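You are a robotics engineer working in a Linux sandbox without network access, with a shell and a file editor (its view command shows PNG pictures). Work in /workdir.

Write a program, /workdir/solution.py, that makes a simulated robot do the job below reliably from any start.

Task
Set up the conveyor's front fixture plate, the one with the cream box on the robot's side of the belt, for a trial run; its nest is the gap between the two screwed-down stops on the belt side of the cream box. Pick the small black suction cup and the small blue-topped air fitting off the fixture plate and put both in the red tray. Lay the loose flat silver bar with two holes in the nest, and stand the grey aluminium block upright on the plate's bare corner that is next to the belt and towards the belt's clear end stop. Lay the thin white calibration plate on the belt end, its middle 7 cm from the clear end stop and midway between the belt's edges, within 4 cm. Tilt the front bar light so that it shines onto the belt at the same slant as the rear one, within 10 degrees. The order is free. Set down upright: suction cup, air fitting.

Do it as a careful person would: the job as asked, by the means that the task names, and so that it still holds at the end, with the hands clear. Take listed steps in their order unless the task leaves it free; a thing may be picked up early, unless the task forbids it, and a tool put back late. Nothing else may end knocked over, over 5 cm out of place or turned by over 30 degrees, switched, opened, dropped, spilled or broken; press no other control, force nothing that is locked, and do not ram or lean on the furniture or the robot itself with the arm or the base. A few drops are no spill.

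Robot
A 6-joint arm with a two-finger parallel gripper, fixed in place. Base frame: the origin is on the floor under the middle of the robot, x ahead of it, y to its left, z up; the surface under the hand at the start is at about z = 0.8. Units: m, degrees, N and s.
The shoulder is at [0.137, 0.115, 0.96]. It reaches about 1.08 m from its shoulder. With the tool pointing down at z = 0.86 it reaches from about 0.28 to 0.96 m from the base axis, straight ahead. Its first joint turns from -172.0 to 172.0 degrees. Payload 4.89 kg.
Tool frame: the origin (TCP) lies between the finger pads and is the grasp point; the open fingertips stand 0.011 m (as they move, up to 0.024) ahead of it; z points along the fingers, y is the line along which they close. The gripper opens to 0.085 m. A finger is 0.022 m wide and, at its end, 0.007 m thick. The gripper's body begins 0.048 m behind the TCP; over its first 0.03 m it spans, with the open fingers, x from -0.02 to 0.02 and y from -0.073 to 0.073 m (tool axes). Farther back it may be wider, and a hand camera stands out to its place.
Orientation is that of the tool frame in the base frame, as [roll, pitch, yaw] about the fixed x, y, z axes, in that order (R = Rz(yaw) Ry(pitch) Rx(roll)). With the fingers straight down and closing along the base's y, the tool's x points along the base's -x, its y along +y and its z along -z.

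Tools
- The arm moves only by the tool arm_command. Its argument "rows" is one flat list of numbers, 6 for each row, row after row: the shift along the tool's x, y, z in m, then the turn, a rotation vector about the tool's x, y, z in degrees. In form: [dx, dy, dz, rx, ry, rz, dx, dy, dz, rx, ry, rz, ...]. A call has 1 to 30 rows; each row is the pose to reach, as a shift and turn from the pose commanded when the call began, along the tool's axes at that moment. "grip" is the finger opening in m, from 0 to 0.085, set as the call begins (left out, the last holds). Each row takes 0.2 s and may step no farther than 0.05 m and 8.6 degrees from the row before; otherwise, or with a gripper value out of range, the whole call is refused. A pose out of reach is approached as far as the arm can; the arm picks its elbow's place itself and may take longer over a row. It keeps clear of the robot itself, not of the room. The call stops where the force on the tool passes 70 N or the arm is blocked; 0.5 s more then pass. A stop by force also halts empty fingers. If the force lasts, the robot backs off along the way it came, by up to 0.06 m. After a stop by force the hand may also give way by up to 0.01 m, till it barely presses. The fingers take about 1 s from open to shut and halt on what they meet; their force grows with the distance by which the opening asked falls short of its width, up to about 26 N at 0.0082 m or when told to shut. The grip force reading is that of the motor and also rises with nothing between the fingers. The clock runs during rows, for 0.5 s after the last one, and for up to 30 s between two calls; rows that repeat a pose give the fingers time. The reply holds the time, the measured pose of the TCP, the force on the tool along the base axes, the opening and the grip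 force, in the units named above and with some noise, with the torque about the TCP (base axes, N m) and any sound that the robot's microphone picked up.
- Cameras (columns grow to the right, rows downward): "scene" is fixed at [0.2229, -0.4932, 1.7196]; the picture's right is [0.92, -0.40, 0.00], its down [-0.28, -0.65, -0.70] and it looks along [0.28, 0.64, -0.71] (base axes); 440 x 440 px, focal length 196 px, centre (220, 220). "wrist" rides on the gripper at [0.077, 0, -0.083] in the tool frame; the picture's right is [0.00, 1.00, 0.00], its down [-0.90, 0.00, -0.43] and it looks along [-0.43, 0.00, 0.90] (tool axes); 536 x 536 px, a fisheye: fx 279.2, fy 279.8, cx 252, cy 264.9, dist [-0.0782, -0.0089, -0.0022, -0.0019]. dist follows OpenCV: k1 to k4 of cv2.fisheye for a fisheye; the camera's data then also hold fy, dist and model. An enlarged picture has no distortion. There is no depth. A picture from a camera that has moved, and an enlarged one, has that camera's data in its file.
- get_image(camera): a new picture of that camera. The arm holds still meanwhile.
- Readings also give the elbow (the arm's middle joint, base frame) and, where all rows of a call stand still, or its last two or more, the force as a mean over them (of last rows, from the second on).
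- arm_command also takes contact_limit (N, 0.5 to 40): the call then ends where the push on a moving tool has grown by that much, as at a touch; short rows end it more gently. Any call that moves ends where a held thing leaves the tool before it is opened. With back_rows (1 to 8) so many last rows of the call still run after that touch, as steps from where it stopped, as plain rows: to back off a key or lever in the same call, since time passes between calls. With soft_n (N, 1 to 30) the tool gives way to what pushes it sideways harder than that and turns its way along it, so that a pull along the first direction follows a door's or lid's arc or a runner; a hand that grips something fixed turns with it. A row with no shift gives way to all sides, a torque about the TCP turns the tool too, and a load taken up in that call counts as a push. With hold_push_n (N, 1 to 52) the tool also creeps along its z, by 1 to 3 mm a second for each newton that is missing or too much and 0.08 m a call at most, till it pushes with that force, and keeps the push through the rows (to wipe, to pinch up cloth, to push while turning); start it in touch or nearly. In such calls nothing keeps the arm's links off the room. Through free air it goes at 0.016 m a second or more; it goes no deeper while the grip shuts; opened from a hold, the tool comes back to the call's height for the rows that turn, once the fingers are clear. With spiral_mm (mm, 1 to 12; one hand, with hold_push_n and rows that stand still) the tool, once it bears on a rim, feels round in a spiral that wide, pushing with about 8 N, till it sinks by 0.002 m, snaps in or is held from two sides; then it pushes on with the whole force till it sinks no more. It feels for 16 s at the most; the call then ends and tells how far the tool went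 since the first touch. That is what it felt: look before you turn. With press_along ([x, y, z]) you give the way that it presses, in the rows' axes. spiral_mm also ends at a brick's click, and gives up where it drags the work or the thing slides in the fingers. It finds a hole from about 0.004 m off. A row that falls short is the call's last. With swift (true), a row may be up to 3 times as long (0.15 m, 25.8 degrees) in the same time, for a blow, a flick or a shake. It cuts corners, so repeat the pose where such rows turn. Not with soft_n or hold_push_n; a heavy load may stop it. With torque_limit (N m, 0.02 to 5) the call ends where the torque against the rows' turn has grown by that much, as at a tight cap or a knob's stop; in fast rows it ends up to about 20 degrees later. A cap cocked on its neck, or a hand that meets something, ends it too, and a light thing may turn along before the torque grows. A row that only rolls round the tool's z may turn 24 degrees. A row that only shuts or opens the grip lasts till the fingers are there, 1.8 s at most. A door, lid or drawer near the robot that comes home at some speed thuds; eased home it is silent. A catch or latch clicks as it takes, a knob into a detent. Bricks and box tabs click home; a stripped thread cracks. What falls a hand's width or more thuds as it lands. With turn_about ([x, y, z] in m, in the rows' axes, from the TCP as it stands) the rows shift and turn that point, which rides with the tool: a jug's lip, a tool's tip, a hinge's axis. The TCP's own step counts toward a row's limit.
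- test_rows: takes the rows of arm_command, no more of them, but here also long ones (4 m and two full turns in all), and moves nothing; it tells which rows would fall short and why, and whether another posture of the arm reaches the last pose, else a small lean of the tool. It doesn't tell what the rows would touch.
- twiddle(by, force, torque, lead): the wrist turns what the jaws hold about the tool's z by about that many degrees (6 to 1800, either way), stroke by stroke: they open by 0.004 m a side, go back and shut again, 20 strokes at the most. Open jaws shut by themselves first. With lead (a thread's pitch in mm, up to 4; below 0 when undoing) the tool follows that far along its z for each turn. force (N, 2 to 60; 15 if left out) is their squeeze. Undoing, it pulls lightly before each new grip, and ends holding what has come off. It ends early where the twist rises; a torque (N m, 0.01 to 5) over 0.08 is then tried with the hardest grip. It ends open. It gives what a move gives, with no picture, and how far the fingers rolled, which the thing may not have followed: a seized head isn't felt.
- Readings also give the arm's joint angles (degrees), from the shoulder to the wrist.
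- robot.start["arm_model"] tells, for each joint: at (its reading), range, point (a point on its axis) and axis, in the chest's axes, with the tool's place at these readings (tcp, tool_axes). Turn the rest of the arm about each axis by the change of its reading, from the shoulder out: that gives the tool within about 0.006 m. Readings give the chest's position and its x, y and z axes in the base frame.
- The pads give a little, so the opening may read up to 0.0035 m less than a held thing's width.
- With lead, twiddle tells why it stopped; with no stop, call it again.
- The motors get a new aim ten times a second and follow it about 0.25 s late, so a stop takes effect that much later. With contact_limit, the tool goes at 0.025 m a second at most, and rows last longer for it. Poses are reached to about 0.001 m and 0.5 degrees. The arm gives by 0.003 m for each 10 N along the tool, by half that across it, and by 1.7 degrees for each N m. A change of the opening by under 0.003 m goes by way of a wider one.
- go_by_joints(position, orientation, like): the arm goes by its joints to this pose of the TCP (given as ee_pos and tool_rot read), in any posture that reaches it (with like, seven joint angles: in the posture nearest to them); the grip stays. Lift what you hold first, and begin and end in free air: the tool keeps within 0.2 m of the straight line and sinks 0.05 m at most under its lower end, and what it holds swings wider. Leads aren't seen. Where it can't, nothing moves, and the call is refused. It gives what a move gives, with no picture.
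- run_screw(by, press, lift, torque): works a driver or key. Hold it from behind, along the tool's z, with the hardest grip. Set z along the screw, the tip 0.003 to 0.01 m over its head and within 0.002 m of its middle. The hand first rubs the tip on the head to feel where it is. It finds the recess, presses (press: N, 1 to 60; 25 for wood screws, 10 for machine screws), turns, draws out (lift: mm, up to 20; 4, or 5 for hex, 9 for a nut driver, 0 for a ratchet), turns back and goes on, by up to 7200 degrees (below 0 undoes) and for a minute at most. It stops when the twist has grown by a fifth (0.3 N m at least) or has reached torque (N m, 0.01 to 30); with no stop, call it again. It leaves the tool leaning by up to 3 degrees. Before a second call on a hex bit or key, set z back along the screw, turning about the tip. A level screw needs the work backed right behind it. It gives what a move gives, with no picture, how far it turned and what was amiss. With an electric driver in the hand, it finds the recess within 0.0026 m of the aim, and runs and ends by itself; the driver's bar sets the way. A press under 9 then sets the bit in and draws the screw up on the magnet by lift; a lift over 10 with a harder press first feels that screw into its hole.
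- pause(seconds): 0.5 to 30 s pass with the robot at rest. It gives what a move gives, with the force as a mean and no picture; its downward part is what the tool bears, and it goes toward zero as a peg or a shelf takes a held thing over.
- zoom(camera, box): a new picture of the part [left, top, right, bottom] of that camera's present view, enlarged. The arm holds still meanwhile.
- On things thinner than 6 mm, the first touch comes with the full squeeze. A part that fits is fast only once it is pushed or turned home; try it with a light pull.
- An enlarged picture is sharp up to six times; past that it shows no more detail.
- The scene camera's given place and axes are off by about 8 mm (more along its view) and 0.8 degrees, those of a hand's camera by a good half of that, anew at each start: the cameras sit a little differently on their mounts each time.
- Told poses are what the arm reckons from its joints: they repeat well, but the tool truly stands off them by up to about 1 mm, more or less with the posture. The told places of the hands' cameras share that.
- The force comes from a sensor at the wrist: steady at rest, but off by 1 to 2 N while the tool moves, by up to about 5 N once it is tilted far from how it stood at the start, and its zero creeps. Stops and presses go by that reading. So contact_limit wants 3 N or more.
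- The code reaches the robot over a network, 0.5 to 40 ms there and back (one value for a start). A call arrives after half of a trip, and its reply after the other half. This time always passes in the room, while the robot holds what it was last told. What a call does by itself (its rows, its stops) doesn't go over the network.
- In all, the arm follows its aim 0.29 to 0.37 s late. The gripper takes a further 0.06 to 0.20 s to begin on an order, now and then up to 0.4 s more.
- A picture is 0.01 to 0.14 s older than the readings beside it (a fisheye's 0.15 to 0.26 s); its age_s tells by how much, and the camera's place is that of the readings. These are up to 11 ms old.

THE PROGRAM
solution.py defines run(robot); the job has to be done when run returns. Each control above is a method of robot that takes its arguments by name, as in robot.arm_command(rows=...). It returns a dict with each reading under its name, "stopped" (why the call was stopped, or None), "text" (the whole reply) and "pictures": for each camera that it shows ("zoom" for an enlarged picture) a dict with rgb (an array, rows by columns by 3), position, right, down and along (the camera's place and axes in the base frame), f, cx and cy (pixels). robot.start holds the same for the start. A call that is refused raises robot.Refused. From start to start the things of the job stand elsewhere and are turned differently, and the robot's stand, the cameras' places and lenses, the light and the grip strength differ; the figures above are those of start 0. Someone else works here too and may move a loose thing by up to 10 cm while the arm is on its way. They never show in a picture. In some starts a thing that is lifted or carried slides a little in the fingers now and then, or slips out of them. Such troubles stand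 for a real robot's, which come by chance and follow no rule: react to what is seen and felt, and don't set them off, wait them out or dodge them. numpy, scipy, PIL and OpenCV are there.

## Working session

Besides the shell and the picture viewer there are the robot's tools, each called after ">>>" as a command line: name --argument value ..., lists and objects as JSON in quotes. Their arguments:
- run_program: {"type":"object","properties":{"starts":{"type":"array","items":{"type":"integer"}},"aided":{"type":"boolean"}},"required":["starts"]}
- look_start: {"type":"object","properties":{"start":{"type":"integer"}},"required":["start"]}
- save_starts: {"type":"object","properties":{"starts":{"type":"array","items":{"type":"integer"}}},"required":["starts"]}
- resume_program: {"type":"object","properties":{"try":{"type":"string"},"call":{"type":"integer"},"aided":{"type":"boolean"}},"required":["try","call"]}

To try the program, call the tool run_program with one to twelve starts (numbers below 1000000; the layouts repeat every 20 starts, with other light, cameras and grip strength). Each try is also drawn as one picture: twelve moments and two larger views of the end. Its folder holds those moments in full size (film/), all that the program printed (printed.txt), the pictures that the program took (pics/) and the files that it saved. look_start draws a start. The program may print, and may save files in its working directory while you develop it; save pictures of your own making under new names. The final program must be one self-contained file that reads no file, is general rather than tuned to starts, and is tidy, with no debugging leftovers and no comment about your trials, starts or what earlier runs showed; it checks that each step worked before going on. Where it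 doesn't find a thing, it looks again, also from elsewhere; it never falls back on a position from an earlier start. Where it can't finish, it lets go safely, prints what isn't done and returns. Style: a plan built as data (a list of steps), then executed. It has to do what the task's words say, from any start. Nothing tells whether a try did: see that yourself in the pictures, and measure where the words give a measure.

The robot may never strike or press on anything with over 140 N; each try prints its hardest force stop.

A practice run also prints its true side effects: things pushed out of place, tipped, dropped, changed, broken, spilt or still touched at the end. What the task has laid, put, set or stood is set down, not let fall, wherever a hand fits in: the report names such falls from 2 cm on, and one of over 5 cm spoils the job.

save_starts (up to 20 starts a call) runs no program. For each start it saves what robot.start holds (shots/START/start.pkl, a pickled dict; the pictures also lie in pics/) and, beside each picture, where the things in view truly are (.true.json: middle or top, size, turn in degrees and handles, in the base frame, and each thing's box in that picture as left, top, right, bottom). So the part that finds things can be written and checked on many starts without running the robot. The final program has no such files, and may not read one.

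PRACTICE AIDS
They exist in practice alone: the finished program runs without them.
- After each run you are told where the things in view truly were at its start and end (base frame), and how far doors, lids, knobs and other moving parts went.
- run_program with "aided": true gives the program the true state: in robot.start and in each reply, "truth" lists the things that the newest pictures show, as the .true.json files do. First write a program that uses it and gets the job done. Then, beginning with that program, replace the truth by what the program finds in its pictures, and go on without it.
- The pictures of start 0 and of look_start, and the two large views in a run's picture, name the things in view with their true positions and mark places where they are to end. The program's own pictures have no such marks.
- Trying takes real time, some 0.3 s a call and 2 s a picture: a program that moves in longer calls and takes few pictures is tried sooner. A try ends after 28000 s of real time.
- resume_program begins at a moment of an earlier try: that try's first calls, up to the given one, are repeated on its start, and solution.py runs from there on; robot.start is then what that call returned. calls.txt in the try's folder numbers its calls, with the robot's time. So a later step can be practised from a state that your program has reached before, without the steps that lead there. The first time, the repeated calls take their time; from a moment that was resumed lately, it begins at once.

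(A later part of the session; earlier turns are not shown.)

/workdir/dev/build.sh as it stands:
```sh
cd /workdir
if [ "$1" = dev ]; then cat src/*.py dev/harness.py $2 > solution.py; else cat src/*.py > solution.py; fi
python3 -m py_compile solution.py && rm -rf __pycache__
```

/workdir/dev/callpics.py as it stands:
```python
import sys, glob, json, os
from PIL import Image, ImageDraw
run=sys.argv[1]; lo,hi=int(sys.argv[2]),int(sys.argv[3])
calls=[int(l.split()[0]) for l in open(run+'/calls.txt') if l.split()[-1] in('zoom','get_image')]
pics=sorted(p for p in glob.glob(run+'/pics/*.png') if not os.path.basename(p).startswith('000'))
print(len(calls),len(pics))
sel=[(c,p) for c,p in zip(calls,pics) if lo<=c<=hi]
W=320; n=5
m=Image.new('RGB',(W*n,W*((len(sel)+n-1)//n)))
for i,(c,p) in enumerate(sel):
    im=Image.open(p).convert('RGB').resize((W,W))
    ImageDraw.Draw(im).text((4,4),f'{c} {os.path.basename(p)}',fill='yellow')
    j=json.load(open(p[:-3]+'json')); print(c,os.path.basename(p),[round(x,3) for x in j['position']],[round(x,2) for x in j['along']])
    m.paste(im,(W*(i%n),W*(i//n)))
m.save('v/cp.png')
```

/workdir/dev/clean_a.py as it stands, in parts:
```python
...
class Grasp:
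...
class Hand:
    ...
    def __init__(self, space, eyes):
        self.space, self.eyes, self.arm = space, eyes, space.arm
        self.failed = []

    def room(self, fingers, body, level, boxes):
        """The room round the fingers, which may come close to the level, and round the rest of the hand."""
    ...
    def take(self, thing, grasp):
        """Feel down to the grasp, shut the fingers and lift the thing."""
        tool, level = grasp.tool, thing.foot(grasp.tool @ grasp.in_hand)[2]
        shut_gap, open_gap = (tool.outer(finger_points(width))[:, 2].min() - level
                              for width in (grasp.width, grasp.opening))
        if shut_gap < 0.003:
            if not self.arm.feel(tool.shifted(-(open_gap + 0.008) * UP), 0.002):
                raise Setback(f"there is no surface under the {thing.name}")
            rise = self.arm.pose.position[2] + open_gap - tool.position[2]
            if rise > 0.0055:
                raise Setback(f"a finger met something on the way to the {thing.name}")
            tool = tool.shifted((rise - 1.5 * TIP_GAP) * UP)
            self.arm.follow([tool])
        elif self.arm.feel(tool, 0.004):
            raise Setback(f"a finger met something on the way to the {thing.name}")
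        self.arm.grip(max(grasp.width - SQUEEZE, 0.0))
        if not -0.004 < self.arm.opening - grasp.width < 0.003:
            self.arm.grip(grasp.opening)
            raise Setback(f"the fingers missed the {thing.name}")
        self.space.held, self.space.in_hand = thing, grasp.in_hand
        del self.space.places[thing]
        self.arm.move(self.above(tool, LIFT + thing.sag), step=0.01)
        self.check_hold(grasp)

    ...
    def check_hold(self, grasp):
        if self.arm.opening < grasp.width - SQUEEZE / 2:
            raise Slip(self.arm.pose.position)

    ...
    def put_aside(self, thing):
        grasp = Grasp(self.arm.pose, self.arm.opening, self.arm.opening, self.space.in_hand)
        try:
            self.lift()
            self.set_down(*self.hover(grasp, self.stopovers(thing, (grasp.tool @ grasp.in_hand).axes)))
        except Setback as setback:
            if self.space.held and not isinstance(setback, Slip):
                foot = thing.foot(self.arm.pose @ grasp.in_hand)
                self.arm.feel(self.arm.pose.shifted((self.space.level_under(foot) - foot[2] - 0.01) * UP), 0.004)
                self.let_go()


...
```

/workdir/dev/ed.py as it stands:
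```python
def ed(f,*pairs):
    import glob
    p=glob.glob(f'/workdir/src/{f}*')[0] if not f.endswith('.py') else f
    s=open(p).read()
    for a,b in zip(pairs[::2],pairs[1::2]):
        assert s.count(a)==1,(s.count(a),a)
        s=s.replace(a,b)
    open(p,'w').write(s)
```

```bash
cd /workdir; python3 - <<'E'
exec(open('dev/ed.py').read())
ed('65',
"""        self.failed = []

""","""        self.grasp, self.failed = None, []

""",
"""        self.space.held, self.space.in_hand = thing, grasp.in_hand
""","""        self.grasp, self.space.held, self.space.in_hand = grasp, thing, grasp.in_hand
""",
"""        grasp = Grasp(self.arm.pose, self.arm.opening, self.arm.opening, self.space.in_hand)
        try:
""","""        grasp = replace(self.grasp, tool=self.arm.pose)
        self.check_hold(grasp)
        try:
""")
E
sh dev/build.sh; python3 -m pyflakes solution.py 2>/dev/null; diff solution.py dev/clean_a.py; sed -n '/^    def find_belt_end/,$p' src/60_looking.py
```

```text
1296c1296
<         self.grasp, self.failed = None, []
---
>         self.failed = []
1435c1435
<         self.grasp, self.space.held, self.space.in_hand = grasp, thing, grasp.in_hand
---
>         self.space.held, self.space.in_hand = thing, grasp.in_hand
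1524,1525c1524
<         grasp = replace(self.grasp, tool=self.arm.pose)
<         self.check_hold(grasp)
---
>         grasp = Grasp(self.arm.pose, self.arm.opening, self.arm.opening, self.space.in_hand)
    def find_belt_end(self):
        station = self.space.station
        end = station.outer([BELT_MIDDLE, END_STOP + 0.04, BELT_TOP])
        for yaw, lean, height in ((0.0, 25.0, 0.24), (-30.0, 15.0, 0.22), (20.0, 35.0, 0.24)):
            if self.space.try_travel(self.viewpoint(end, height, attitude(station.yaw + yaw, lean), 5.0)):
                self.space.belt_end = fit_belt_end(self.camera.close_up(end, 0.12), station)
                if self.space.belt_end is not None:
                    return
        raise Setback("the belt's end is not to be seen")

    def sightings(self, thing, view, level):
        """Scored poses of what looks like the thing on a surface about that high, the likeliest first."""
        grid = view.points[::8, ::8] * [1, 1, 0] + level * UP
        allowed = ndimage.maximum_filter(np.abs(self.space.level_under(grid, thing) - level) < 0.01, 5)
        allowed = np.kron(allowed, np.ones((8, 8)))[:len(view.seen), :len(view.seen)]
        found = []
        for pose in thing.guesses(view, level, allowed):
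            rise, middle = self.space.level_under(thing.foot(pose), thing) - level, thing.middle(pose)
            if thing is TRAY:
                found.append(thing.fit([view], pose))
            elif abs(rise) < 0.01:
                found.append(thing.fit([view], pose.shifted(view.along_rays(middle, middle[2] + rise) - middle)))
        return sorted((entry for entry in found if entry[0] > 0.35), key=first_of, reverse=True)

    def close_view(self, thing, foot):
        return thing.view(self.camera.close_up(foot + min(thing.size) / 2 * UP, thing.radius + 0.025), foot, 0.015)

    def hidden(self, thing, pose, eye):
        """The share of the thing that other things hide from that point."""
        corners = pose.outer(thing.points[::len(thing.points) // 12]) + 0.003 * UP
        rays = corners + np.linspace(0.03, 1.0, 40)[:, None, None] * (eye - corners)
        return 0.0 if thing is TRAY else (clearance(rays, self.space.obstacles(thing), 0.01).min(axis=0) < 0.0).mean()

    def viewpoints(self, thing, pose):
        """Tool poses with a clear sight of the thing, the handiest first; with their directions from it."""
        foot, boxes = thing.foot(pose), self.space.obstacles(thing)
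        height = 0.175 + (0.0 if thing.radius < 0.03 else 0.7 * thing.radius)
        options = []
        for turning, lean, (rank, slant) in itertools.product((0, -50, 50, -100, 100), (0, 22), enumerate(SLANTS)):
            axes = attitude(heading(foot) - 10.0 + turning, lean)
            eye = self.camera.stand(foot, height, axes, *slant).outer(self.camera.mount.position)
            options.append((rank + abs(turning) / 8 + lean / 3 + 200 * self.hidden(thing, pose, eye), axes, slant))
        for _, axes, slant in sorted(options, key=first_of):
            tool = self.viewpoint(foot, height, axes, *slant)
            if tool and clearance(tool.outer(hand_points(FULL_OPENING)), boxes, 0.1).min() > TRAVEL_ROOM \
                    and self.space.arm_fits(tool, boxes):
                yield tool, unit(tool.outer(self.camera.mount.position) - foot)

    def inspect(self, thing, guess):
        """The thing's pose if close looks from several directions agree that it is about there."""
        foot, views, directions, poses = thing.foot(guess), [], [], [guess]
        for tool, direction in itertools.islice(self.viewpoints(thing, guess), 20):
            if any(direction @ other > np.cos(np.radians(16.0)) for other in directions) \
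                    or not self.space.try_travel(tool):
                continue
            directions.append(direction)
            views.append(self.close_view(thing, foot))
            poses += [pose for _, pose in self.sightings(thing, views[-1], foot[2])[:3]]
            if len(views) in SURE:
                score, pose = max((thing.fit(views, pose) for pose in poses), key=first_of)
                if score > SURE[len(views)] - BARE_TABLE * (len(views) > 2 and self.space.over_table(pose)):
                    return pose
                if score < 0.35 or len(views) == max(SURE):
                    break
        return None

    def moved(self, thing):
        """Whether a look from here shows that the thing is no longer where it was last seen."""
        pose = self.space.places[thing]
        foot = thing.foot(pose)
        if self.hidden(thing, pose, self.arm.pose.outer(self.camera.mount.position)) > 0.05:
            return False
        view = thing.view(self.camera.wide(), foot, 0.015) if thing is TRAY else self.close_view(thing, foot)
        score, seen = thing.fit([view], pose)
        return score < 0.45 or level_distance(thing.foot(seen), foot) > 0.003 + 0.05 * thing.radius

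    def search(self, things, near):
        """Look round from one lookout after another, the nearest first, until all these things are found."""
        station, missing = self.space.station, list(things)
        near = at_height(near, self.space.level_under(near))
        lookouts = [(station.outer([x, y, levels[0]]), height, yaw, levels) for x, y, height, yaw, levels in LOOKOUTS]
        for below, height, yaw, levels in sorted(lookouts, key=lambda lookout: np.linalg.norm(lookout[0] - near)):
            if not self.space.try_travel(self.viewpoint(below, height, attitude(yaw))):
                continue
            picture, leads = self.camera.wide(), []
            for thing, level in itertools.product(missing, station.position[2] + np.array(levels)):
                view = thing.view(picture, at_height(below, level), 0.8 * height)
                for _, guess in self.sightings(thing, view, level)[:3]:
                    foot = thing.foot(guess)
                    closer = self.sightings(thing, self.close_view(thing, foot), foot[2])[:1]
                    leads += [(score, pose, thing) for score, pose in closer]
                    if any(score > 0.85 for score, _ in closer):
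                        break
            for score, guess, thing in sorted(leads, key=first_of, reverse=True):
                pose = thing in missing and score > 0.5 and self.inspect(thing, guess)
                if pose:
                    self.space.places[thing] = pose
                    missing.remove(thing)
            if not missing:
                return
        raise DeadEnd("not to be seen: " + ", ".join(thing.name for thing in missing))

    def find(self, thing):
        """The thing's pose from a fresh look, wherever it has got to."""
        places = self.space.places
        if thing in places:
            self.last_seen[thing] = places[thing].position
            places[thing] = self.inspect(thing, places[thing])
            if places[thing] is None:
                del places[thing]
        near = self.last_seen.get(thing, self.arm.pose.position)
        if thing not in places:
            self.search([thing], near)
        places[thing] = thing.fallen_from(places[thing], near)
        return places[thing]
```

>>> run_program --starts '[119,124,125,126,127,128,129,130,131,132,133,134]'

```text
start 119: the program ran to its end; ended at 924 s after 563 calls; force stops 0; side effects: none; picture: runs/026_start119/film.png
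truly, at the start (base frame, m): reject tray top [0.385, 0.403, 0.802], turned 66.0 degrees; aluminium sample block middle [0.44, 0.068, 0.823], turned -41.0 degrees; front fixture plate corner top [0.73, -0.162, 1.05], turned -90.0 degrees; front bar light middle [0.806, 0.357, 1.113], turned to 5.0 degrees (shut 0.0, open 75.0); spare stop block middle [0.434, -0.148, 0.804], turned 1.0 degrees; dotted calibration plate middle [0.275, -0.2, 0.802], turned -90.0 degrees; belt end top [0.886, -0.205, 1.017], turned -90.0 degrees
truly, at the end (base frame, m): spare suction cup middle [0.398, 0.431, 0.816], turned -54.0 degrees; reject tray top [0.385, 0.403, 0.802], turned 66.0 degrees; push-in air fitting middle [0.374, 0.376, 0.814], turned 79.0 degrees; aluminium sample block middle [0.738, -0.162, 1.073], turned 0.0 degrees; front fixture plate corner top [0.73, -0.162, 1.05], turned -90.0 degrees; front bar light middle [0.806, 0.357, 1.113], turned to 39.2 degrees (shut 0.0, open 75.0); dotted calibration plate middle [0.884, -0.196, 1.019], turned -90.0 degrees; belt end top [0.886, -0.205, 1.017], turned -90.0 degrees
truly, parts that move: front bar light turns from 0 (shut) to 75 (open) degrees: 5 at the start, 5 to 39.2 on the way, 39.2 at the end; front fixture plate slides from 0 (shut) to 932 (open) mm: 0 at the start, 0 to 0 on the way, 0 at the end; front drag chain bend slides from 0 (shut) to 468 (open) mm: 0 at the start, 0 to 0 on the way, 0 at the end; rear board pusher slides from 0 (shut) to 92 (open) mm: 0 at the start, 0 to 0 on the way, 0 at the end; rear fixture plate slides from 0 (shut) to 932 (open) mm: 0 at the start, 0 to 0 on the way, 0 at the end; rear drag chain bend slides from 0 (shut) to 468 (open) mm: 0 at the start, 0 to 0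 on the way, 0 at the end; main switch turns from 0 (shut) to 90 (open) degrees: 90 at the start, 90 to 90 on the way, 90 at the end; belt start button slides from 0 (shut) to 3 (open) mm: -0 at the start, -0 to -0 on the way, -0 at the end
To stand the suction cup in the red tray: the suction cup no longer shows where it was.
To lay the calibration plate on the belt end: it slipped out of the fingers.
To lay the calibration plate on the belt end: there is no surface under the calibration plate.
To lay the calibration plate on the belt end: there is no surface under the calibration plate.
To lay the calibration plate on the belt end: there is no surface under the calibration plate.
To lay the calibration plate on the belt end: there is no surface under the calibration plate.
To lay the calibration plate on the belt end: there is no surface under the calibration plate.
To lay the calibration plate on the belt end: there is no surface under the calibration plate.
To lay the calibration plate on the belt end: there is no surface under the calibration plate.
To lay the silver bar in the nest: not to be seen: silver bar.
To lay the calibration plate on the belt end: there is no surface under the calibration plate.
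To lay the calibration plate on the belt end: there is no surface under the calibration plate.
To lay the calibration plate on the belt end: there is no surface under the calibration plate.
To lay the calibration plate on the belt end: there is no surface under the calibration plate.
To lay the calibration plate on the belt end: there is no surface under the calibration plate.
To lay the calibration plate on the belt end: it slipped out of the fingers.

start 124: the program ran to its end; ended at 401 s after 241 calls; force stops 0; side effects: none; picture: runs/026_start124/film.png
truly, at the start (base frame, m): reject tray top [0.294, 0.126, 0.802], turned -178.0 degrees; push-in air fitting middle [0.751, -0.201, 1.06], turned -38.0 degrees; aluminium sample block middle [0.401, -0.036, 0.823], turned 84.0 degrees; front fixture plate corner top [0.73, -0.212, 1.05], turned -90.0 degrees; front bar light middle [0.806, 0.307, 1.113], turned to 5.0 degrees (shut 0.0, open 75.0); spare stop block middle [0.428, -0.197, 0.804], turned 128.0 degrees; front fixture nest top [0.74, -0.092, 1.052], turned -90.0 degrees; dotted calibration plate middle [0.306, -0.234, 0.802], turned 0.0 degrees; belt end top [0.886, -0.255, 1.017], turned -90.0 degrees; front fixture plate middle [0.69, -0.101, 1.0], slid to 0.0 (shut 0.0, open 0.932)
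truly, at the end (base frame, m): spare suction cup middle [0.323, 0.126, 0.816], turned 44.0 degrees; reject tray top [0.294, 0.126, 0.802], turned -178.0 degrees; push-in air fitting middle [0.263, 0.144, 0.814], turned 5.0 degrees; aluminium sample block middle [0.735, -0.214, 1.073], turned 90.0 degrees; front fixture plate corner top [0.73, -0.212, 1.05], turned -90.0 degrees; front bar light middle [0.806, 0.307, 1.113], turned to 39.8 degrees (shut 0.0, open 75.0); front fixture nest top [0.74, -0.092, 1.052], turned -90.0 degrees; dotted calibration plate middle [0.883, -0.246, 1.019], turned -90.0 degrees; belt end top [0.886, -0.255, 1.017], turned -90.0 degrees; front fixture plate middle [0.69, -0.101, 1.0], slid to 0.0 (shut 0.0, open 0.932)
truly, parts that move: front bar light turns from 0 (shut) to 75 (open) degrees: 5 at the start, 4.8 to 39.8 on the way, 39.8 at the end; front fixture plate slides from 0 (shut) to 932 (open) mm: 0 at the start, 0 to 0 on the way, 0 at the end; front drag chain bend slides from 0 (shut) to 468 (open) mm: 0 at the start, 0 to 0 on the way, 0 at the end; rear board pusher slides from 0 (shut) to 92 (open) mm: 0 at the start, 0 to 0 on the way, 0 at the end; rear fixture plate slides from 0 (shut) to 932 (open) mm: 0 at the start, 0 to 0 on the way, 0 at the end; front board pusher slides from 0 (shut) to 92 (open) mm: 0 at the start, 0 to 0 on the way, 0 at the end; main switch turns from 0 (shut) to 90 (open) degrees: 90 at the start, 90 to 90 on the way, 90 at the end; belt start button slides from 0 (shut) to 3 (open) mm: -0 at the start, -0 to -0 on the way, -0 at the end

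start 125: the program ran to its end; ended at 459 s after 270 calls; force stops 0; side effects: none; picture: runs/026_start125/film.png
truly, at the start (base frame, m): reject tray top [0.27, 0.188, 0.802], turned 115.0 degrees; push-in air fitting middle [0.706, -0.245, 1.06], turned 154.0 degrees; aluminium sample block middle [0.392, -0.064, 0.823], turned 67.0 degrees; front fixture plate corner top [0.73, -0.262, 1.05], turned -90.0 degrees; front bar light middle [0.806, 0.257, 1.113], turned to 5.0 degrees (shut 0.0, open 75.0); spare stop block middle [0.371, -0.167, 0.804], turned -67.0 degrees; front fixture nest top [0.74, -0.142, 1.052], turned -90.0 degrees; dotted calibration plate middle [0.288, -0.249, 0.802], turned -91.0 degrees; belt end top [0.886, -0.305, 1.017], turned -90.0 degrees
truly, at the end (base frame, m): spare suction cup middle [0.257, 0.214, 0.816], turned 134.0 degrees; reject tray top [0.27, 0.188, 0.802], turned 115.0 degrees; aluminium sample block middle [0.736, -0.263, 1.073], turned 90.0 degrees; front fixture plate corner top [0.73, -0.262, 1.05], turned -90.0 degrees; front bar light middle [0.806, 0.257, 1.113], turned to 39.6 degrees (shut 0.0, open 75.0); front fixture nest top [0.74, -0.142, 1.052], turned -90.0 degrees; dotted calibration plate middle [0.884, -0.295, 1.019], turned -89.0 degrees; belt end top [0.886, -0.305, 1.017], turned -90.0 degrees
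truly, parts that move: front bar light turns from 0 (shut) to 75 (open) degrees: 5 at the start, 4.9 to 39.6 on the way, 39.6 at the end; front fixture plate slides from 0 (shut) to 932 (open) mm: 0 at the start, 0 to 0 on the way, 0 at the end; front drag chain bend slides from 0 (shut) to 468 (open) mm: 0 at the start, 0 to 0 on the way, 0 at the end; rear board pusher slides from 0 (shut) to 92 (open) mm: 0 at the start, 0 to 0 on the way, 0 at the end; rear fixture plate slides from 0 (shut) to 932 (open) mm: 0 at the start, 0 to 0 on the way, 0 at the end; main switch turns from 0 (shut) to 90 (open) degrees: 90 at the start, 90 to 90 on the way, 90 at the end; belt start button slides from 0 (shut) to 3 (open) mm: -0 at the start, -0 to -0 on the way, -0 at the end; belt stop button slides from 0 (shut) to 3 (open) mm: -0 at the start, -0 to -0 on the way, -0 at the end
To stand the air fitting in the red tray: the fingers missed the air fitting.

start 126: the program ran to its end; ended at 452 s after 265 calls; force stops 0; side effects: none; picture: runs/026_start126/film.png
truly, at the start (base frame, m): reject tray top [0.284, 0.328, 0.802], turned -163.0 degrees; aluminium sample block middle [0.431, 0.005, 0.823], turned -111.0 degrees; front fixture plate corner top [0.73, -0.162, 1.05], turned -90.0 degrees; front bar light middle [0.806, 0.357, 1.113], turned to 5.0 degrees (shut 0.0, open 75.0); spare stop block middle [0.308, -0.123, 0.804], turned 92.0 degrees; front fixture nest top [0.74, -0.042, 1.052], turned -90.0 degrees; dotted calibration plate middle [0.275, -0.2, 0.802], turned -90.0 degrees; belt end top [0.886, -0.205, 1.017], turned -90.0 degrees
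truly, at the end (base frame, m): spare suction cup middle [0.313, 0.336, 0.816], turned 36.0 degrees; reject tray top [0.284, 0.328, 0.802], turned -163.0 degrees; push-in air fitting middle [0.256, 0.318, 0.814], turned 168.0 degrees; aluminium sample block middle [0.736, -0.163, 1.073], turned -90.0 degrees; front fixture plate corner top [0.73, -0.162, 1.05], turned -90.0 degrees; front bar light middle [0.806, 0.357, 1.113], turned to 40.4 degrees (shut 0.0, open 75.0); spare stop block middle [0.744, -0.041, 1.054], turned 90.0 degrees; front fixture nest top [0.74, -0.042, 1.052], turned -90.0 degrees; dotted calibration plate middle [0.885, -0.195, 1.019], turned -90.0 degrees; belt end top [0.886, -0.205, 1.017], turned -90.0 degrees
truly, parts that move: front bar light turns from 0 (shut) to 75 (open) degrees: 5 at the start, 5 to 40.4 on the way, 40.4 at the end; front fixture plate slides from 0 (shut) to 932 (open) mm: 0 at the start, 0 to 0 on the way, 0 at the end; front drag chain bend slides from 0 (shut) to 468 (open) mm: 0 at the start, 0 to 0 on the way, 0 at the end; rear board pusher slides from 0 (shut) to 92 (open) mm: 0 at the start, 0 to 0 on the way, 0 at the end; rear fixture plate slides from 0 (shut) to 932 (open) mm: 0 at the start, 0 to 0 on the way, 0 at the end; rear drag chain bend slides from 0 (shut) to 468 (open) mm: 0 at the start, 0 to 0 on the way, 0 at the end; main switch turns from 0 (shut) to 90 (open) degrees: 90 at the start, 90 to 90 on the way, 90 at the end; belt start button slides from 0 (shut) to 3 (open) mm: -0 at the start, -0 to -0 on the way, -0 at the end
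To stand the aluminium block on the bare corner: the fingers missed the aluminium block.

start 127: the program ran to its end; ended at 458 s after 274 calls; force stops 0; side effects: none; picture: runs/026_start127/film.png
truly, at the start (base frame, m): reject tray top [0.345, 0.215, 0.802], turned 113.0 degrees; aluminium sample block middle [0.41, -0.005, 0.823], turned 155.0 degrees; front fixture plate corner top [0.73, -0.212, 1.05], turned -90.0 degrees; front bar light middle [0.806, 0.307, 1.113], turned to 5.0 degrees (shut 0.0, open 75.0); spare stop block middle [0.374, -0.144, 0.804], turned 5.0 degrees; dotted calibration plate middle [0.337, -0.256, 0.802], turned -179.0 degrees; belt end top [0.886, -0.255, 1.017], turned -90.0 degrees
truly, at the end (base frame, m): spare suction cup middle [0.333, 0.242, 0.816], turned -30.0 degrees; reject tray top [0.345, 0.215, 0.802], turned 113.0 degrees; aluminium sample block middle [0.736, -0.214, 1.073], turned 180.0 degrees; front fixture plate corner top [0.73, -0.212, 1.05], turned -90.0 degrees; front bar light middle [0.806, 0.307, 1.113], turned to 40.7 degrees (shut 0.0, open 75.0); dotted calibration plate middle [0.885, -0.245, 1.019], turned -90.0 degrees; belt end top [0.886, -0.255, 1.017], turned -90.0 degrees
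truly, parts that move: front bar light turns from 0 (shut) to 75 (open) degrees: 5 at the start, 5 to 40.7 on the way, 40.7 at the end; front fixture plate slides from 0 (shut) to 932 (open) mm: 0 at the start, 0 to 0 on the way, 0 at the end; front drag chain bend slides from 0 (shut) to 468 (open) mm: 0 at the start, 0 to 0 on the way, 0 at the end; rear board pusher slides from 0 (shut) to 92 (open) mm: 0 at the start, 0 to 0 on the way, 0 at the end; rear fixture plate slides from 0 (shut) to 932 (open) mm: 0 at the start, 0 to 0 on the way, 0 at the end; rear drag chain bend slides from 0 (shut) to 468 (open) mm: 0 at the start, 0 to 0 on the way, 0 at the end; front board pusher slides from 0 (shut) to 92 (open) mm: 0 at the start, 0 to 0 on the way, 0 at the end; main switch turns from 0 (shut) to 90 (open) degrees: 90 at the start, 90 to 90 on the way, 90 at the end
To stand the aluminium block on the bare corner: the fingers missed the aluminium block.

start 128: the program ran to its end; ended at 588 s after 355 calls; force stops 0; side effects: none; picture: runs/026_start128/film.png
truly, at the start (base frame, m): reject tray top [0.311, 0.39, 0.802], turned -90.0 degrees; push-in air fitting middle [0.754, -0.121, 1.06], turned 139.0 degrees; aluminium sample block middle [0.34, 0.065, 0.823], turned -10.0 degrees; front fixture plate corner top [0.78, -0.112, 1.05], turned -90.0 degrees; front bar light middle [0.856, 0.407, 1.113], turned to 5.0 degrees (shut 0.0, open 75.0); spare stop block middle [0.494, -0.052, 0.804], turned 54.0 degrees; front fixture nest top [0.79, 0.008, 1.052], turned -90.0 degrees; dotted calibration plate middle [0.325, -0.15, 0.802], turned -90.0 degrees; belt end top [0.936, -0.155, 1.017], turned -90.0 degrees
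truly, at the end (base frame, m): spare suction cup middle [0.31, 0.418, 0.816], turned -162.0 degrees; reject tray top [0.311, 0.39, 0.802], turned -90.0 degrees; push-in air fitting middle [0.309, 0.358, 0.814], turned -144.0 degrees; aluminium sample block middle [0.786, -0.114, 1.073], turned 0.0 degrees; front fixture plate corner top [0.78, -0.112, 1.05], turned -90.0 degrees; front bar light middle [0.856, 0.407, 1.113], turned to 39.8 degrees (shut 0.0, open 75.0); spare stop block middle [0.794, 0.009, 1.054], turned 90.0 degrees; front fixture nest top [0.79, 0.008, 1.052], turned -90.0 degrees; dotted calibration plate middle [0.934, -0.147, 1.019], turned -90.0 degrees; belt end top [0.936, -0.155, 1.017], turned -90.0 degrees
truly, parts that move: front bar light turns from 0 (shut) to 75 (open) degrees: 5 at the start, 5 to 39.8 on the way, 39.8 at the end; front fixture plate slides from 0 (shut) to 932 (open) mm: 0 at the start, 0 to 0 on the way, 0 at the end; front drag chain bend slides from 0 (shut) to 468 (open) mm: 0 at the start, 0 to 0 on the way, 0 at the end; rear board pusher slides from 0 (shut) to 92 (open) mm: 0 at the start, 0 to 0 on the way, 0 at the end; rear fixture plate slides from 0 (shut) to 932 (open) mm: 0 at the start, 0 to 0 on the way, 0 at the end; main switch turns from 0 (shut) to 90 (open) degrees: 90 at the start, 90 to 90 on the way, 90 at the end; belt start button slides from 0 (shut) to 3 (open) mm: -0 at the start, -0 to -0 on the way, -0 at the end; belt speed dial turns from -60 (shut) to 60 (open) degrees: 0 at the start, 0 to 0 on the way, 0 at the end
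To stand the suction cup in the red tray: it slipped out of the fingers.
To lay the calibration plate on the belt end: the calibration plate no longer shows where it was.
To lay the calibration plate on the belt end: it slipped out of the fingers.

start 129: the program ran to its end; ended at 400 s after 250 calls; force stops 0; side effects: none; picture: runs/026_start129/film.png
truly, at the start (base frame, m): reject tray top [0.436, 0.254, 0.802], turned 85.0 degrees; aluminium sample block middle [0.423, 0.065, 0.823], turned 112.0 degrees; front fixture plate corner top [0.73, -0.162, 1.05], turned -90.0 degrees; front bar light middle [0.806, 0.357, 1.113], turned to 5.0 degrees (shut 0.0, open 75.0); spare stop block middle [0.393, -0.128, 0.804], turned 53.0 degrees; front fixture nest top [0.74, -0.042, 1.052], turned -90.0 degrees; dotted calibration plate middle [0.275, -0.2, 0.802], turned -90.0 degrees; belt end top [0.886, -0.205, 1.017], turned -90.0 degrees
truly, at the end (base frame, m): spare suction cup middle [0.439, 0.285, 0.816], turned -167.0 degrees; reject tray top [0.436, 0.254, 0.802], turned 85.0 degrees; aluminium sample block middle [0.735, -0.163, 1.073], turned 90.0 degrees; front fixture plate corner top [0.73, -0.162, 1.05], turned -90.0 degrees; front bar light middle [0.806, 0.357, 1.113], turned to 40.8 degrees (shut 0.0, open 75.0); front fixture nest top [0.74, -0.042, 1.052], turned -90.0 degrees; dotted calibration plate middle [0.884, -0.196, 1.019], turned -90.0 degrees; belt end top [0.886, -0.205, 1.017], turned -90.0 degrees
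truly, parts that move: front bar light turns from 0 (shut) to 75 (open) degrees: 5 at the start, 5 to 40.8 on the way, 40.8 at the end; front fixture plate slides from 0 (shut) to 932 (open) mm: 0 at the start, 0 to 0 on the way, 0 at the end; front drag chain bend slides from 0 (shut) to 468 (open) mm: 0 at the start, 0 to 0 on the way, 0 at the end; rear board pusher slides from 0 (shut) to 92 (open) mm: 0 at the start, 0 to 0 on the way, 0 at the end; rear fixture plate slides from 0 (shut) to 932 (open) mm: 0 at the start, 0 to 0 on the way, 0 at the end; rear drag chain bend slides from 0 (shut) to 468 (open) mm: 0 at the start, 0 to 0 on the way, 0 at the end; main switch turns from 0 (shut) to 90 (open) degrees: 90 at the start, 90 to 90 on the way, 90 at the end; belt start button slides from 0 (shut) to 3 (open) mm: -0 at the start, -0 to -0 on the way, -0 at the end

start 130: the program ran to its end; ended at 508 s after 306 calls; force stops 0; side effects: none; picture: runs/026_start130/film.png
truly, at the start (base frame, m): reject tray top [0.404, 0.375, 0.802], turned -49.0 degrees; aluminium sample block middle [0.436, -0.044, 0.823], turned -76.0 degrees; front fixture plate corner top [0.73, -0.212, 1.05], turned -90.0 degrees; front bar light middle [0.806, 0.307, 1.113], turned to 5.0 degrees (shut 0.0, open 75.0); spare stop block middle [0.444, -0.159, 0.804], turned -179.0 degrees; front fixture nest top [0.74, -0.092, 1.052], turned -90.0 degrees; dotted calibration plate middle [0.359, -0.232, 0.802], turned -180.0 degrees; belt end top [0.886, -0.255, 1.017], turned -90.0 degrees; front fixture plate middle [0.69, -0.101, 1.0], slid to 0.0 (shut 0.0, open 0.932)
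truly, at the end (base frame, m): spare suction cup middle [0.385, 0.396, 0.816], turned -83.0 degrees; reject tray top [0.404, 0.375, 0.802], turned -49.0 degrees; push-in air fitting middle [0.424, 0.351, 0.814], turned 178.0 degrees; aluminium sample block middle [0.735, -0.215, 1.073], turned -90.0 degrees; front fixture plate corner top [0.73, -0.212, 1.05], turned -90.0 degrees; front bar light middle [0.806, 0.307, 1.113], turned to 40.5 degrees (shut 0.0, open 75.0); spare stop block middle [0.743, -0.092, 1.054], turned -90.0 degrees; front fixture nest top [0.74, -0.092, 1.052], turned -90.0 degrees; dotted calibration plate middle [0.886, -0.247, 1.019], turned 90.0 degrees; belt end top [0.886, -0.255, 1.017], turned -90.0 degrees; front fixture plate middle [0.69, -0.101, 1.0], slid to 0.0 (shut 0.0, open 0.932)
truly, parts that move: front bar light turns from 0 (shut) to 75 (open) degrees: 5 at the start, 5 to 40.5 on the way, 40.5 at the end; front fixture plate slides from 0 (shut) to 932 (open) mm: 0 at the start, 0 to 0 on the way, 0 at the end; front drag chain bend slides from 0 (shut) to 468 (open) mm: 0 at the start, 0 to 0 on the way, 0 at the end; rear board pusher slides from 0 (shut) to 92 (open) mm: 0 at the start, 0 to 0 on the way, 0 at the end; rear fixture plate slides from 0 (shut) to 932 (open) mm: 0 at the start, 0 to 0 on the way, 0 at the end; rear drag chain bend slides from 0 (shut) to 468 (open) mm: 0 at the start, 0 to 0 on the way, 0 at the end; front board pusher slides from 0 (shut) to 92 (open) mm: 0 at the start, 0 to 0 on the way, 0 at the end; main switch turns from 0 (shut) to 90 (open) degrees: 90 at the start, 90 to 90 on the way, 90 at the end
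To lay the calibration plate on the belt end: it slipped out of the fingers.
To stand the aluminium block on the bare corner: it slipped out of the fingers.
To stand the aluminium block on the bare corner: the aluminium block found no surface at the right height.

start 131: the program ran to its end; ended at 441 s after 269 calls; force stops 0; side effects: none; picture: runs/026_start131/film.png
truly, at the start (base frame, m): reject tray top [0.369, 0.313, 0.802], turned 81.0 degrees; push-in air fitting middle [0.717, -0.219, 1.06], turned -95.0 degrees; aluminium sample block middle [0.338, -0.073, 0.823], turned -143.0 degrees; front fixture plate corner top [0.73, -0.212, 1.05], turned -90.0 degrees; front bar light middle [0.806, 0.307, 1.113], turned to 5.0 degrees (shut 0.0, open 75.0); spare stop block middle [0.407, -0.218, 0.804], turned -158.0 degrees; front fixture nest top [0.74, -0.092, 1.052], turned -90.0 degrees; dotted calibration plate middle [0.275, -0.25, 0.802], turned -90.0 degrees; belt end top [0.886, -0.255, 1.017], turned -90.0 degrees; front fixture plate middle [0.69, -0.1, 1.0], slid to 0.0 (shut 0.0, open 0.932)
truly, at the end (base frame, m): spare suction cup middle [0.373, 0.341, 0.816], turned -77.0 degrees; reject tray top [0.369, 0.313, 0.802], turned 81.0 degrees; push-in air fitting middle [0.364, 0.282, 0.814], turned -71.0 degrees; aluminium sample block middle [0.683, -0.184, 1.073], turned 180.0 degrees; front fixture plate corner top [0.73, -0.212, 1.05], turned -90.0 degrees; front bar light middle [0.806, 0.307, 1.113], turned to 40.7 degrees (shut 0.0, open 75.0); spare stop block middle [0.743, -0.091, 1.054], turned -90.0 degrees; front fixture nest top [0.74, -0.092, 1.052], turned -90.0 degrees; dotted calibration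 plate middle [0.884, -0.246, 1.019], turned -89.0 degrees; belt end top [0.886, -0.255, 1.017], turned -90.0 degrees; front fixture plate middle [0.69, -0.1, 1.0], slid to 0.0 (shut 0.0, open 0.932)
truly, parts that move: front bar light turns from 0 (shut) to 75 (open) degrees: 5 at the start, 5 to 40.8 on the way, 40.7 at the end; front fixture plate slides from 0 (shut) to 932 (open) mm: 0 at the start, 0 to 0 on the way, 0 at the end; front drag chain bend slides from 0 (shut) to 468 (open) mm: 0 at the start, 0 to 0 on the way, 0 at the end; rear board pusher slides from 0 (shut) to 92 (open) mm: 0 at the start, 0 to 0 on the way, 0 at the end; rear fixture plate slides from 0 (shut) to 932 (open) mm: 0 at the start, 0 to 0 on the way, 0 at the end; rear bar light turns from 0 (shut) to 75 (open) degrees: 42 at the start, 42 to 42 on the way, 42 at the end; main switch turns from 0 (shut) to 90 (open) degrees: 90 at the start, 90 to 90 on the way, 90 at the end; belt start button slides from 0 (shut) to 3 (open) mm: -0 at the start, -0 to -0 on the way, -0 at the end
To lay the calibration plate on the belt end: it slipped out of the fingers.

start 132: the program ran to its end; ended at 420 s after 260 calls; force stops 0; side effects: none; picture: runs/026_start132/film.png
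truly, at the start (base frame, m): reject tray top [0.343, 0.21, 0.802], turned -148.0 degrees; aluminium sample block middle [0.341, 0.019, 0.823], turned -168.0 degrees; front fixture plate corner top [0.73, -0.162, 1.05], turned -90.0 degrees; front bar light middle [0.806, 0.357, 1.113], turned to 5.0 degrees (shut 0.0, open 75.0); spare stop block middle [0.371, -0.135, 0.804], turned 33.0 degrees; front fixture nest top [0.74, -0.042, 1.052], turned -90.0 degrees; dotted calibration plate middle [0.274, -0.182, 0.802], turned 91.0 degrees; belt end top [0.886, -0.205, 1.017], turned -90.0 degrees
truly, at the end (base frame, m): spare suction cup middle [0.369, 0.225, 0.816], turned -16.0 degrees; reject tray top [0.343, 0.21, 0.802], turned -148.0 degrees; push-in air fitting middle [0.317, 0.193, 0.814], turned 94.0 degrees; aluminium sample block middle [0.736, -0.165, 1.073], turned 180.0 degrees; front fixture plate corner top [0.73, -0.162, 1.05], turned -90.0 degrees; front bar light middle [0.806, 0.357, 1.113], turned to 40.3 degrees (shut 0.0, open 75.0); front fixture nest top [0.74, -0.042, 1.052], turned -90.0 degrees; dotted calibration plate middle [0.884, -0.195, 1.019], turned 90.0 degrees; belt end top [0.886, -0.205, 1.017], turned -90.0 degrees
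truly, parts that move: front bar light turns from 0 (shut) to 75 (open) degrees: 5 at the start, 5 to 40.3 on the way, 40.3 at the end; front fixture plate slides from 0 (shut) to 932 (open) mm: 0 at the start, 0 to 0 on the way, 0 at the end; front drag chain bend slides from 0 (shut) to 468 (open) mm: 0 at the start, 0 to 0 on the way, 0 at the end; rear board pusher slides from 0 (shut) to 92 (open) mm: 0 at the start, 0 to 0 on the way, 0 at the end; rear fixture plate slides from 0 (shut) to 932 (open) mm: 0 at the start, 0 to 0 on the way, 0 at the end; rear drag chain bend slides from 0 (shut) to 468 (open) mm: 0 at the start, 0 to 0 on the way, 0 at the end; main switch turns from 0 (shut) to 90 (open) degrees: 90 at the start, 90 to 90 on the way, 90 at the end; belt start button slides from 0 (shut) to 3 (open) mm: -0 at the start, -0 to -0 on the way, -0 at the end
To stand the suction cup in the red tray: the fingers missed the suction cup.

start 133: the program ran to its end; ended at 418 s after 253 calls; force stops 0; side effects: none; picture: runs/026_start133/film.png
truly, at the start (base frame, m): reject tray top [0.291, 0.244, 0.802], turned -46.0 degrees; push-in air fitting middle [0.739, -0.185, 1.06], turned -86.0 degrees; aluminium sample block middle [0.462, -0.082, 0.823], turned 178.0 degrees; front fixture plate corner top [0.73, -0.212, 1.05], turned -90.0 degrees; front bar light middle [0.806, 0.307, 1.113], turned to 5.0 degrees (shut 0.0, open 75.0); spare stop block middle [0.447, -0.199, 0.804], turned -64.0 degrees; dotted calibration plate middle [0.275, -0.25, 0.802], turned -90.0 degrees; belt end top [0.886, -0.255, 1.017], turned -90.0 degrees; front fixture plate middle [0.69, -0.1, 1.0], slid to 0.0 (shut 0.0, open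 0.932)
truly, at the end (base frame, m): spare suction cup middle [0.312, 0.221, 0.816], turned 131.0 degrees; reject tray top [0.291, 0.244, 0.802], turned -46.0 degrees; push-in air fitting middle [0.269, 0.264, 0.814], turned -46.0 degrees; aluminium sample block middle [0.736, -0.215, 1.073], turned 180.0 degrees; front fixture plate corner top [0.73, -0.212, 1.05], turned -90.0 degrees; front bar light middle [0.806, 0.307, 1.113], turned to 40.1 degrees (shut 0.0, open 75.0); dotted calibration plate middle [0.884, -0.245, 1.019], turned -90.0 degrees; belt end top [0.886, -0.255, 1.017], turned -90.0 degrees; front fixture plate middle [0.69, -0.1, 1.0], slid to 0.0 (shut 0.0, open 0.932)
truly, parts that move: front bar light turns from 0 (shut) to 75 (open) degrees: 5 at the start, 5 to 40.1 on the way, 40.1 at the end; front fixture plate slides from 0 (shut) to 932 (open) mm: 0 at the start, 0 to 0 on the way, 0 at the end; front drag chain bend slides from 0 (shut) to 468 (open) mm: 0 at the start, 0 to 0 on the way, 0 at the end; rear board pusher slides from 0 (shut) to 92 (open) mm: 0 at the start, 0 to 0 on the way, 0 at the end; rear fixture plate slides from 0 (shut) to 932 (open) mm: 0 at the start, 0 to 0 on the way, 0 at the end; rear drag chain bend slides from 0 (shut) to 468 (open) mm: 0 at the start, 0 to 0 on the way, 0 at the end; front board pusher slides from 0 (shut) to 92 (open) mm: 0 at the start, 0 to 0 on the way, 0 at the end; main switch turns from 0 (shut) to 90 (open) degrees: 90 at the start, 90 to 90 on the way, 90 at the end

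start 134: the program ran to its end; ended at 398 s after 249 calls; force stops 0; side effects: none; picture: runs/026_start134/film.png
truly, at the start (base frame, m): reject tray top [0.332, 0.097, 0.802], turned -11.0 degrees; aluminium sample block middle [0.376, -0.047, 0.823], turned -6.0 degrees; front fixture plate corner top [0.73, -0.262, 1.05], turned -90.0 degrees; front bar light middle [0.806, 0.257, 1.113], turned to 5.0 degrees (shut 0.0, open 75.0); spare stop block middle [0.361, -0.185, 0.804], turned 93.0 degrees; dotted calibration plate middle [0.275, -0.3, 0.802], turned -90.0 degrees; belt end top [0.886, -0.305, 1.017], turned -90.0 degrees
truly, at the end (base frame, m): spare suction cup middle [0.362, 0.089, 0.816], turned 114.0 degrees; reject tray top [0.332, 0.097, 0.802], turned -11.0 degrees; push-in air fitting middle [0.303, 0.102, 0.814], turned 129.0 degrees; aluminium sample block middle [0.735, -0.264, 1.073], turned 0.0 degrees; front fixture plate corner top [0.73, -0.262, 1.05], turned -90.0 degrees; front bar light middle [0.806, 0.257, 1.113], turned to 40.6 degrees (shut 0.0, open 75.0); dotted calibration plate middle [0.884, -0.296, 1.019], turned -90.0 degrees; belt end top [0.886, -0.305, 1.017], turned -90.0 degrees
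truly, parts that move: front bar light turns from 0 (shut) to 75 (open) degrees: 5 at the start, 5 to 40.6 on the way, 40.6 at the end; front fixture plate slides from 0 (shut) to 932 (open) mm: 0 at the start, 0 to 0 on the way, 0 at the end; front drag chain bend slides from 0 (shut) to 468 (open) mm: 0 at the start, 0 to 0 on the way, 0 at the end; rear board pusher slides from 0 (shut) to 92 (open) mm: 0 at the start, 0 to 0 on the way, 0 at the end; rear fixture plate slides from 0 (shut) to 932 (open) mm: 0 at the start, 0 to 0 on the way, 0 at the end; rear drag chain bend slides from 0 (shut) to 468 (open) mm: 0 at the start, 0 to 0 on the way, 0 at the end; main switch turns from 0 (shut) to 90 (open) degrees: 90 at the start, 90 to 90 on the way, 90 at the end; belt start button slides from 0 (shut) to 3 (open) mm: -0 at the start, -0 to -0 on the way, -0 at the end
```

```bash
cd /workdir; cp solution.py dev/clean_b.py; python3 dev/callpics.py runs/026_start131 238 262
```

```text
103 103
238 274_zoom.png [0.617, 0.305, 1.199] [0.99, 0.01, -0.15]
240 276_zoom.png [0.728, -0.212, 1.246] [0.39, -0.19, -0.9]
242 278_zoom.png [0.652, -0.247, 1.247] [0.38, -0.19, -0.9]
244 281_zoom.png [0.737, -0.089, 1.226] [0.41, -0.12, -0.9]
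246 283_zoom.png [0.71, -0.018, 1.225] [0.41, -0.12, -0.9]
248 285_zoom.png [0.722, -0.158, 1.225] [0.41, -0.13, -0.9]
250 287_zoom.png [0.805, -0.222, 1.219] [0.66, -0.26, -0.7]
252 289_zoom.png [0.749, -0.273, 1.214] [0.56, -0.23, -0.79]
254 291_zoom.png [0.361, 0.308, 1.052] [0.37, 0.21, -0.9]
256 293_zoom.png [0.346, 0.197, 1.052] [0.37, 0.22, -0.9]
258 295_zoom.png [0.357, 0.28, 0.978] [0.38, 0.2, -0.9]
260 298_zoom.png [0.344, 0.204, 0.979] [0.38, 0.2, -0.9]
262 300_zoom.png [0.359, 0.307, 1.052] [0.37, 0.22, -0.9]
```

View /workdir/v/cp.png

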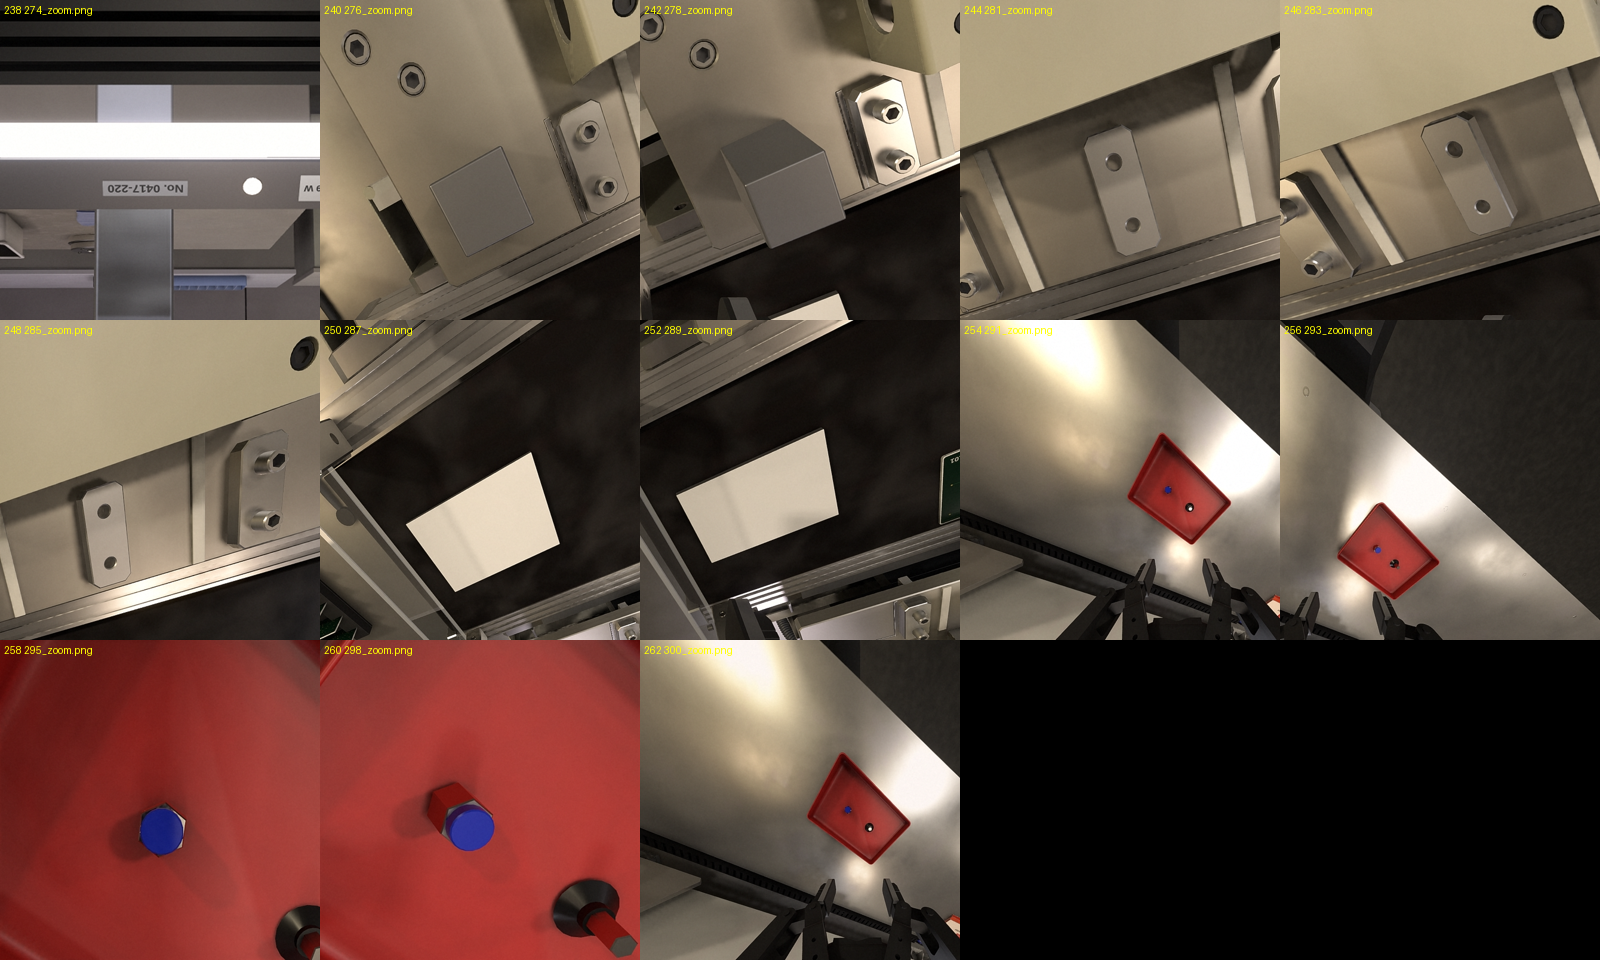

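```bash
cd /workdir; sed -n 120,175p runs/026_start119/calls.txt | tr '\n' ';'; python3 dev/callpics.py runs/026_start119 126 172
```

```text
120 195.2 s arm_command;121 197.2 s arm_command;122 199.3 s arm_command;123 199.3 s zoom;124 201.2 s arm_command;125 201.2 s zoom;126 203.2 s arm_command;127 203.3 s zoom;128 205.0 s arm_command;129 205.1 s zoom;130 211.6 s arm_command;131 211.7 s zoom;132 217.0 s arm_command;133 217.1 s zoom;134 219.3 s arm_command;135 219.3 s zoom;136 222.7 s arm_command;137 222.8 s zoom;138 224.6 s arm_command;139 224.6 s zoom;140 227.9 s arm_command;141 231.0 s arm_command;142 231.0 s zoom;143 232.7 s arm_command;144 235.7 s arm_command;145 236.6 s arm_command;146 238.6 s arm_command;147 240.2 s arm_command;148 243.2 s arm_command;149 245.2 s arm_command;150 247.9 s arm_command;151 247.9 s get_image;152 248.7 s zoom;153 251.4 s arm_command;154 251.4 s zoom;155 253.6 s arm_command;156 253.6 s zoom;157 256.7 s arm_command;158 258.5 s arm_command;159 258.5 s zoom;160 260.2 s arm_command;161 263.7 s arm_command;162 265.8 s arm_command;163 267.7 s arm_command;164 267.7 s zoom;165 269.9 s arm_command;166 269.9 s zoom;167 272.2 s arm_command;168 274.0 s arm_command;169 275.7 s arm_command;170 279.1 s arm_command;171 281.2 s arm_command;172 283.1 s arm_command;173 283.1 s zoom;174 285.3 s arm_command;175 285.4 s zoom;235 235
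127 154_zoom.png [0.368, 0.371, 0.979] [0.35, 0.25, -0.9]
129 156_zoom.png [0.365, 0.296, 0.978] [0.35, 0.25, -0.9]
131 159_zoom.png [0.748, -0.225, 1.259] [0.77, 0.01, -0.63]
133 161_zoom.png [0.268, -0.192, 1.017] [0.3, -0.3, -0.9]
135 163_zoom.png [0.174, -0.203, 1.017] [0.3, -0.3, -0.9]
137 165_zoom.png [0.427, -0.143, 0.975] [0.38, -0.21, -0.9]
139 168_zoom.png [0.356, -0.173, 0.975] [0.38, -0.21, -0.9]
142 171_zoom.png [0.275, -0.121, 0.943] [0.0, -0.43, -0.9]
151 181_wrist.png [0.371, -0.122, 1.13] [0.43, 0.0, -0.9]
152 182_zoom.png [0.371, -0.122, 1.13] [0.43, 0.0, -0.9]
154 185_zoom.png [0.42, -0.143, 1.025] [0.38, -0.2, -0.9]
156 187_zoom.png [0.333, -0.179, 1.027] [0.37, -0.21, -0.9]
159 190_zoom.png [0.377, -0.087, 0.951] [0.28, -0.33, -0.9]
164 196_zoom.png [0.42, -0.144, 1.025] [0.38, -0.2, -0.9]
166 198_zoom.png [0.333, -0.18, 1.026] [0.38, -0.2, -0.9]
```

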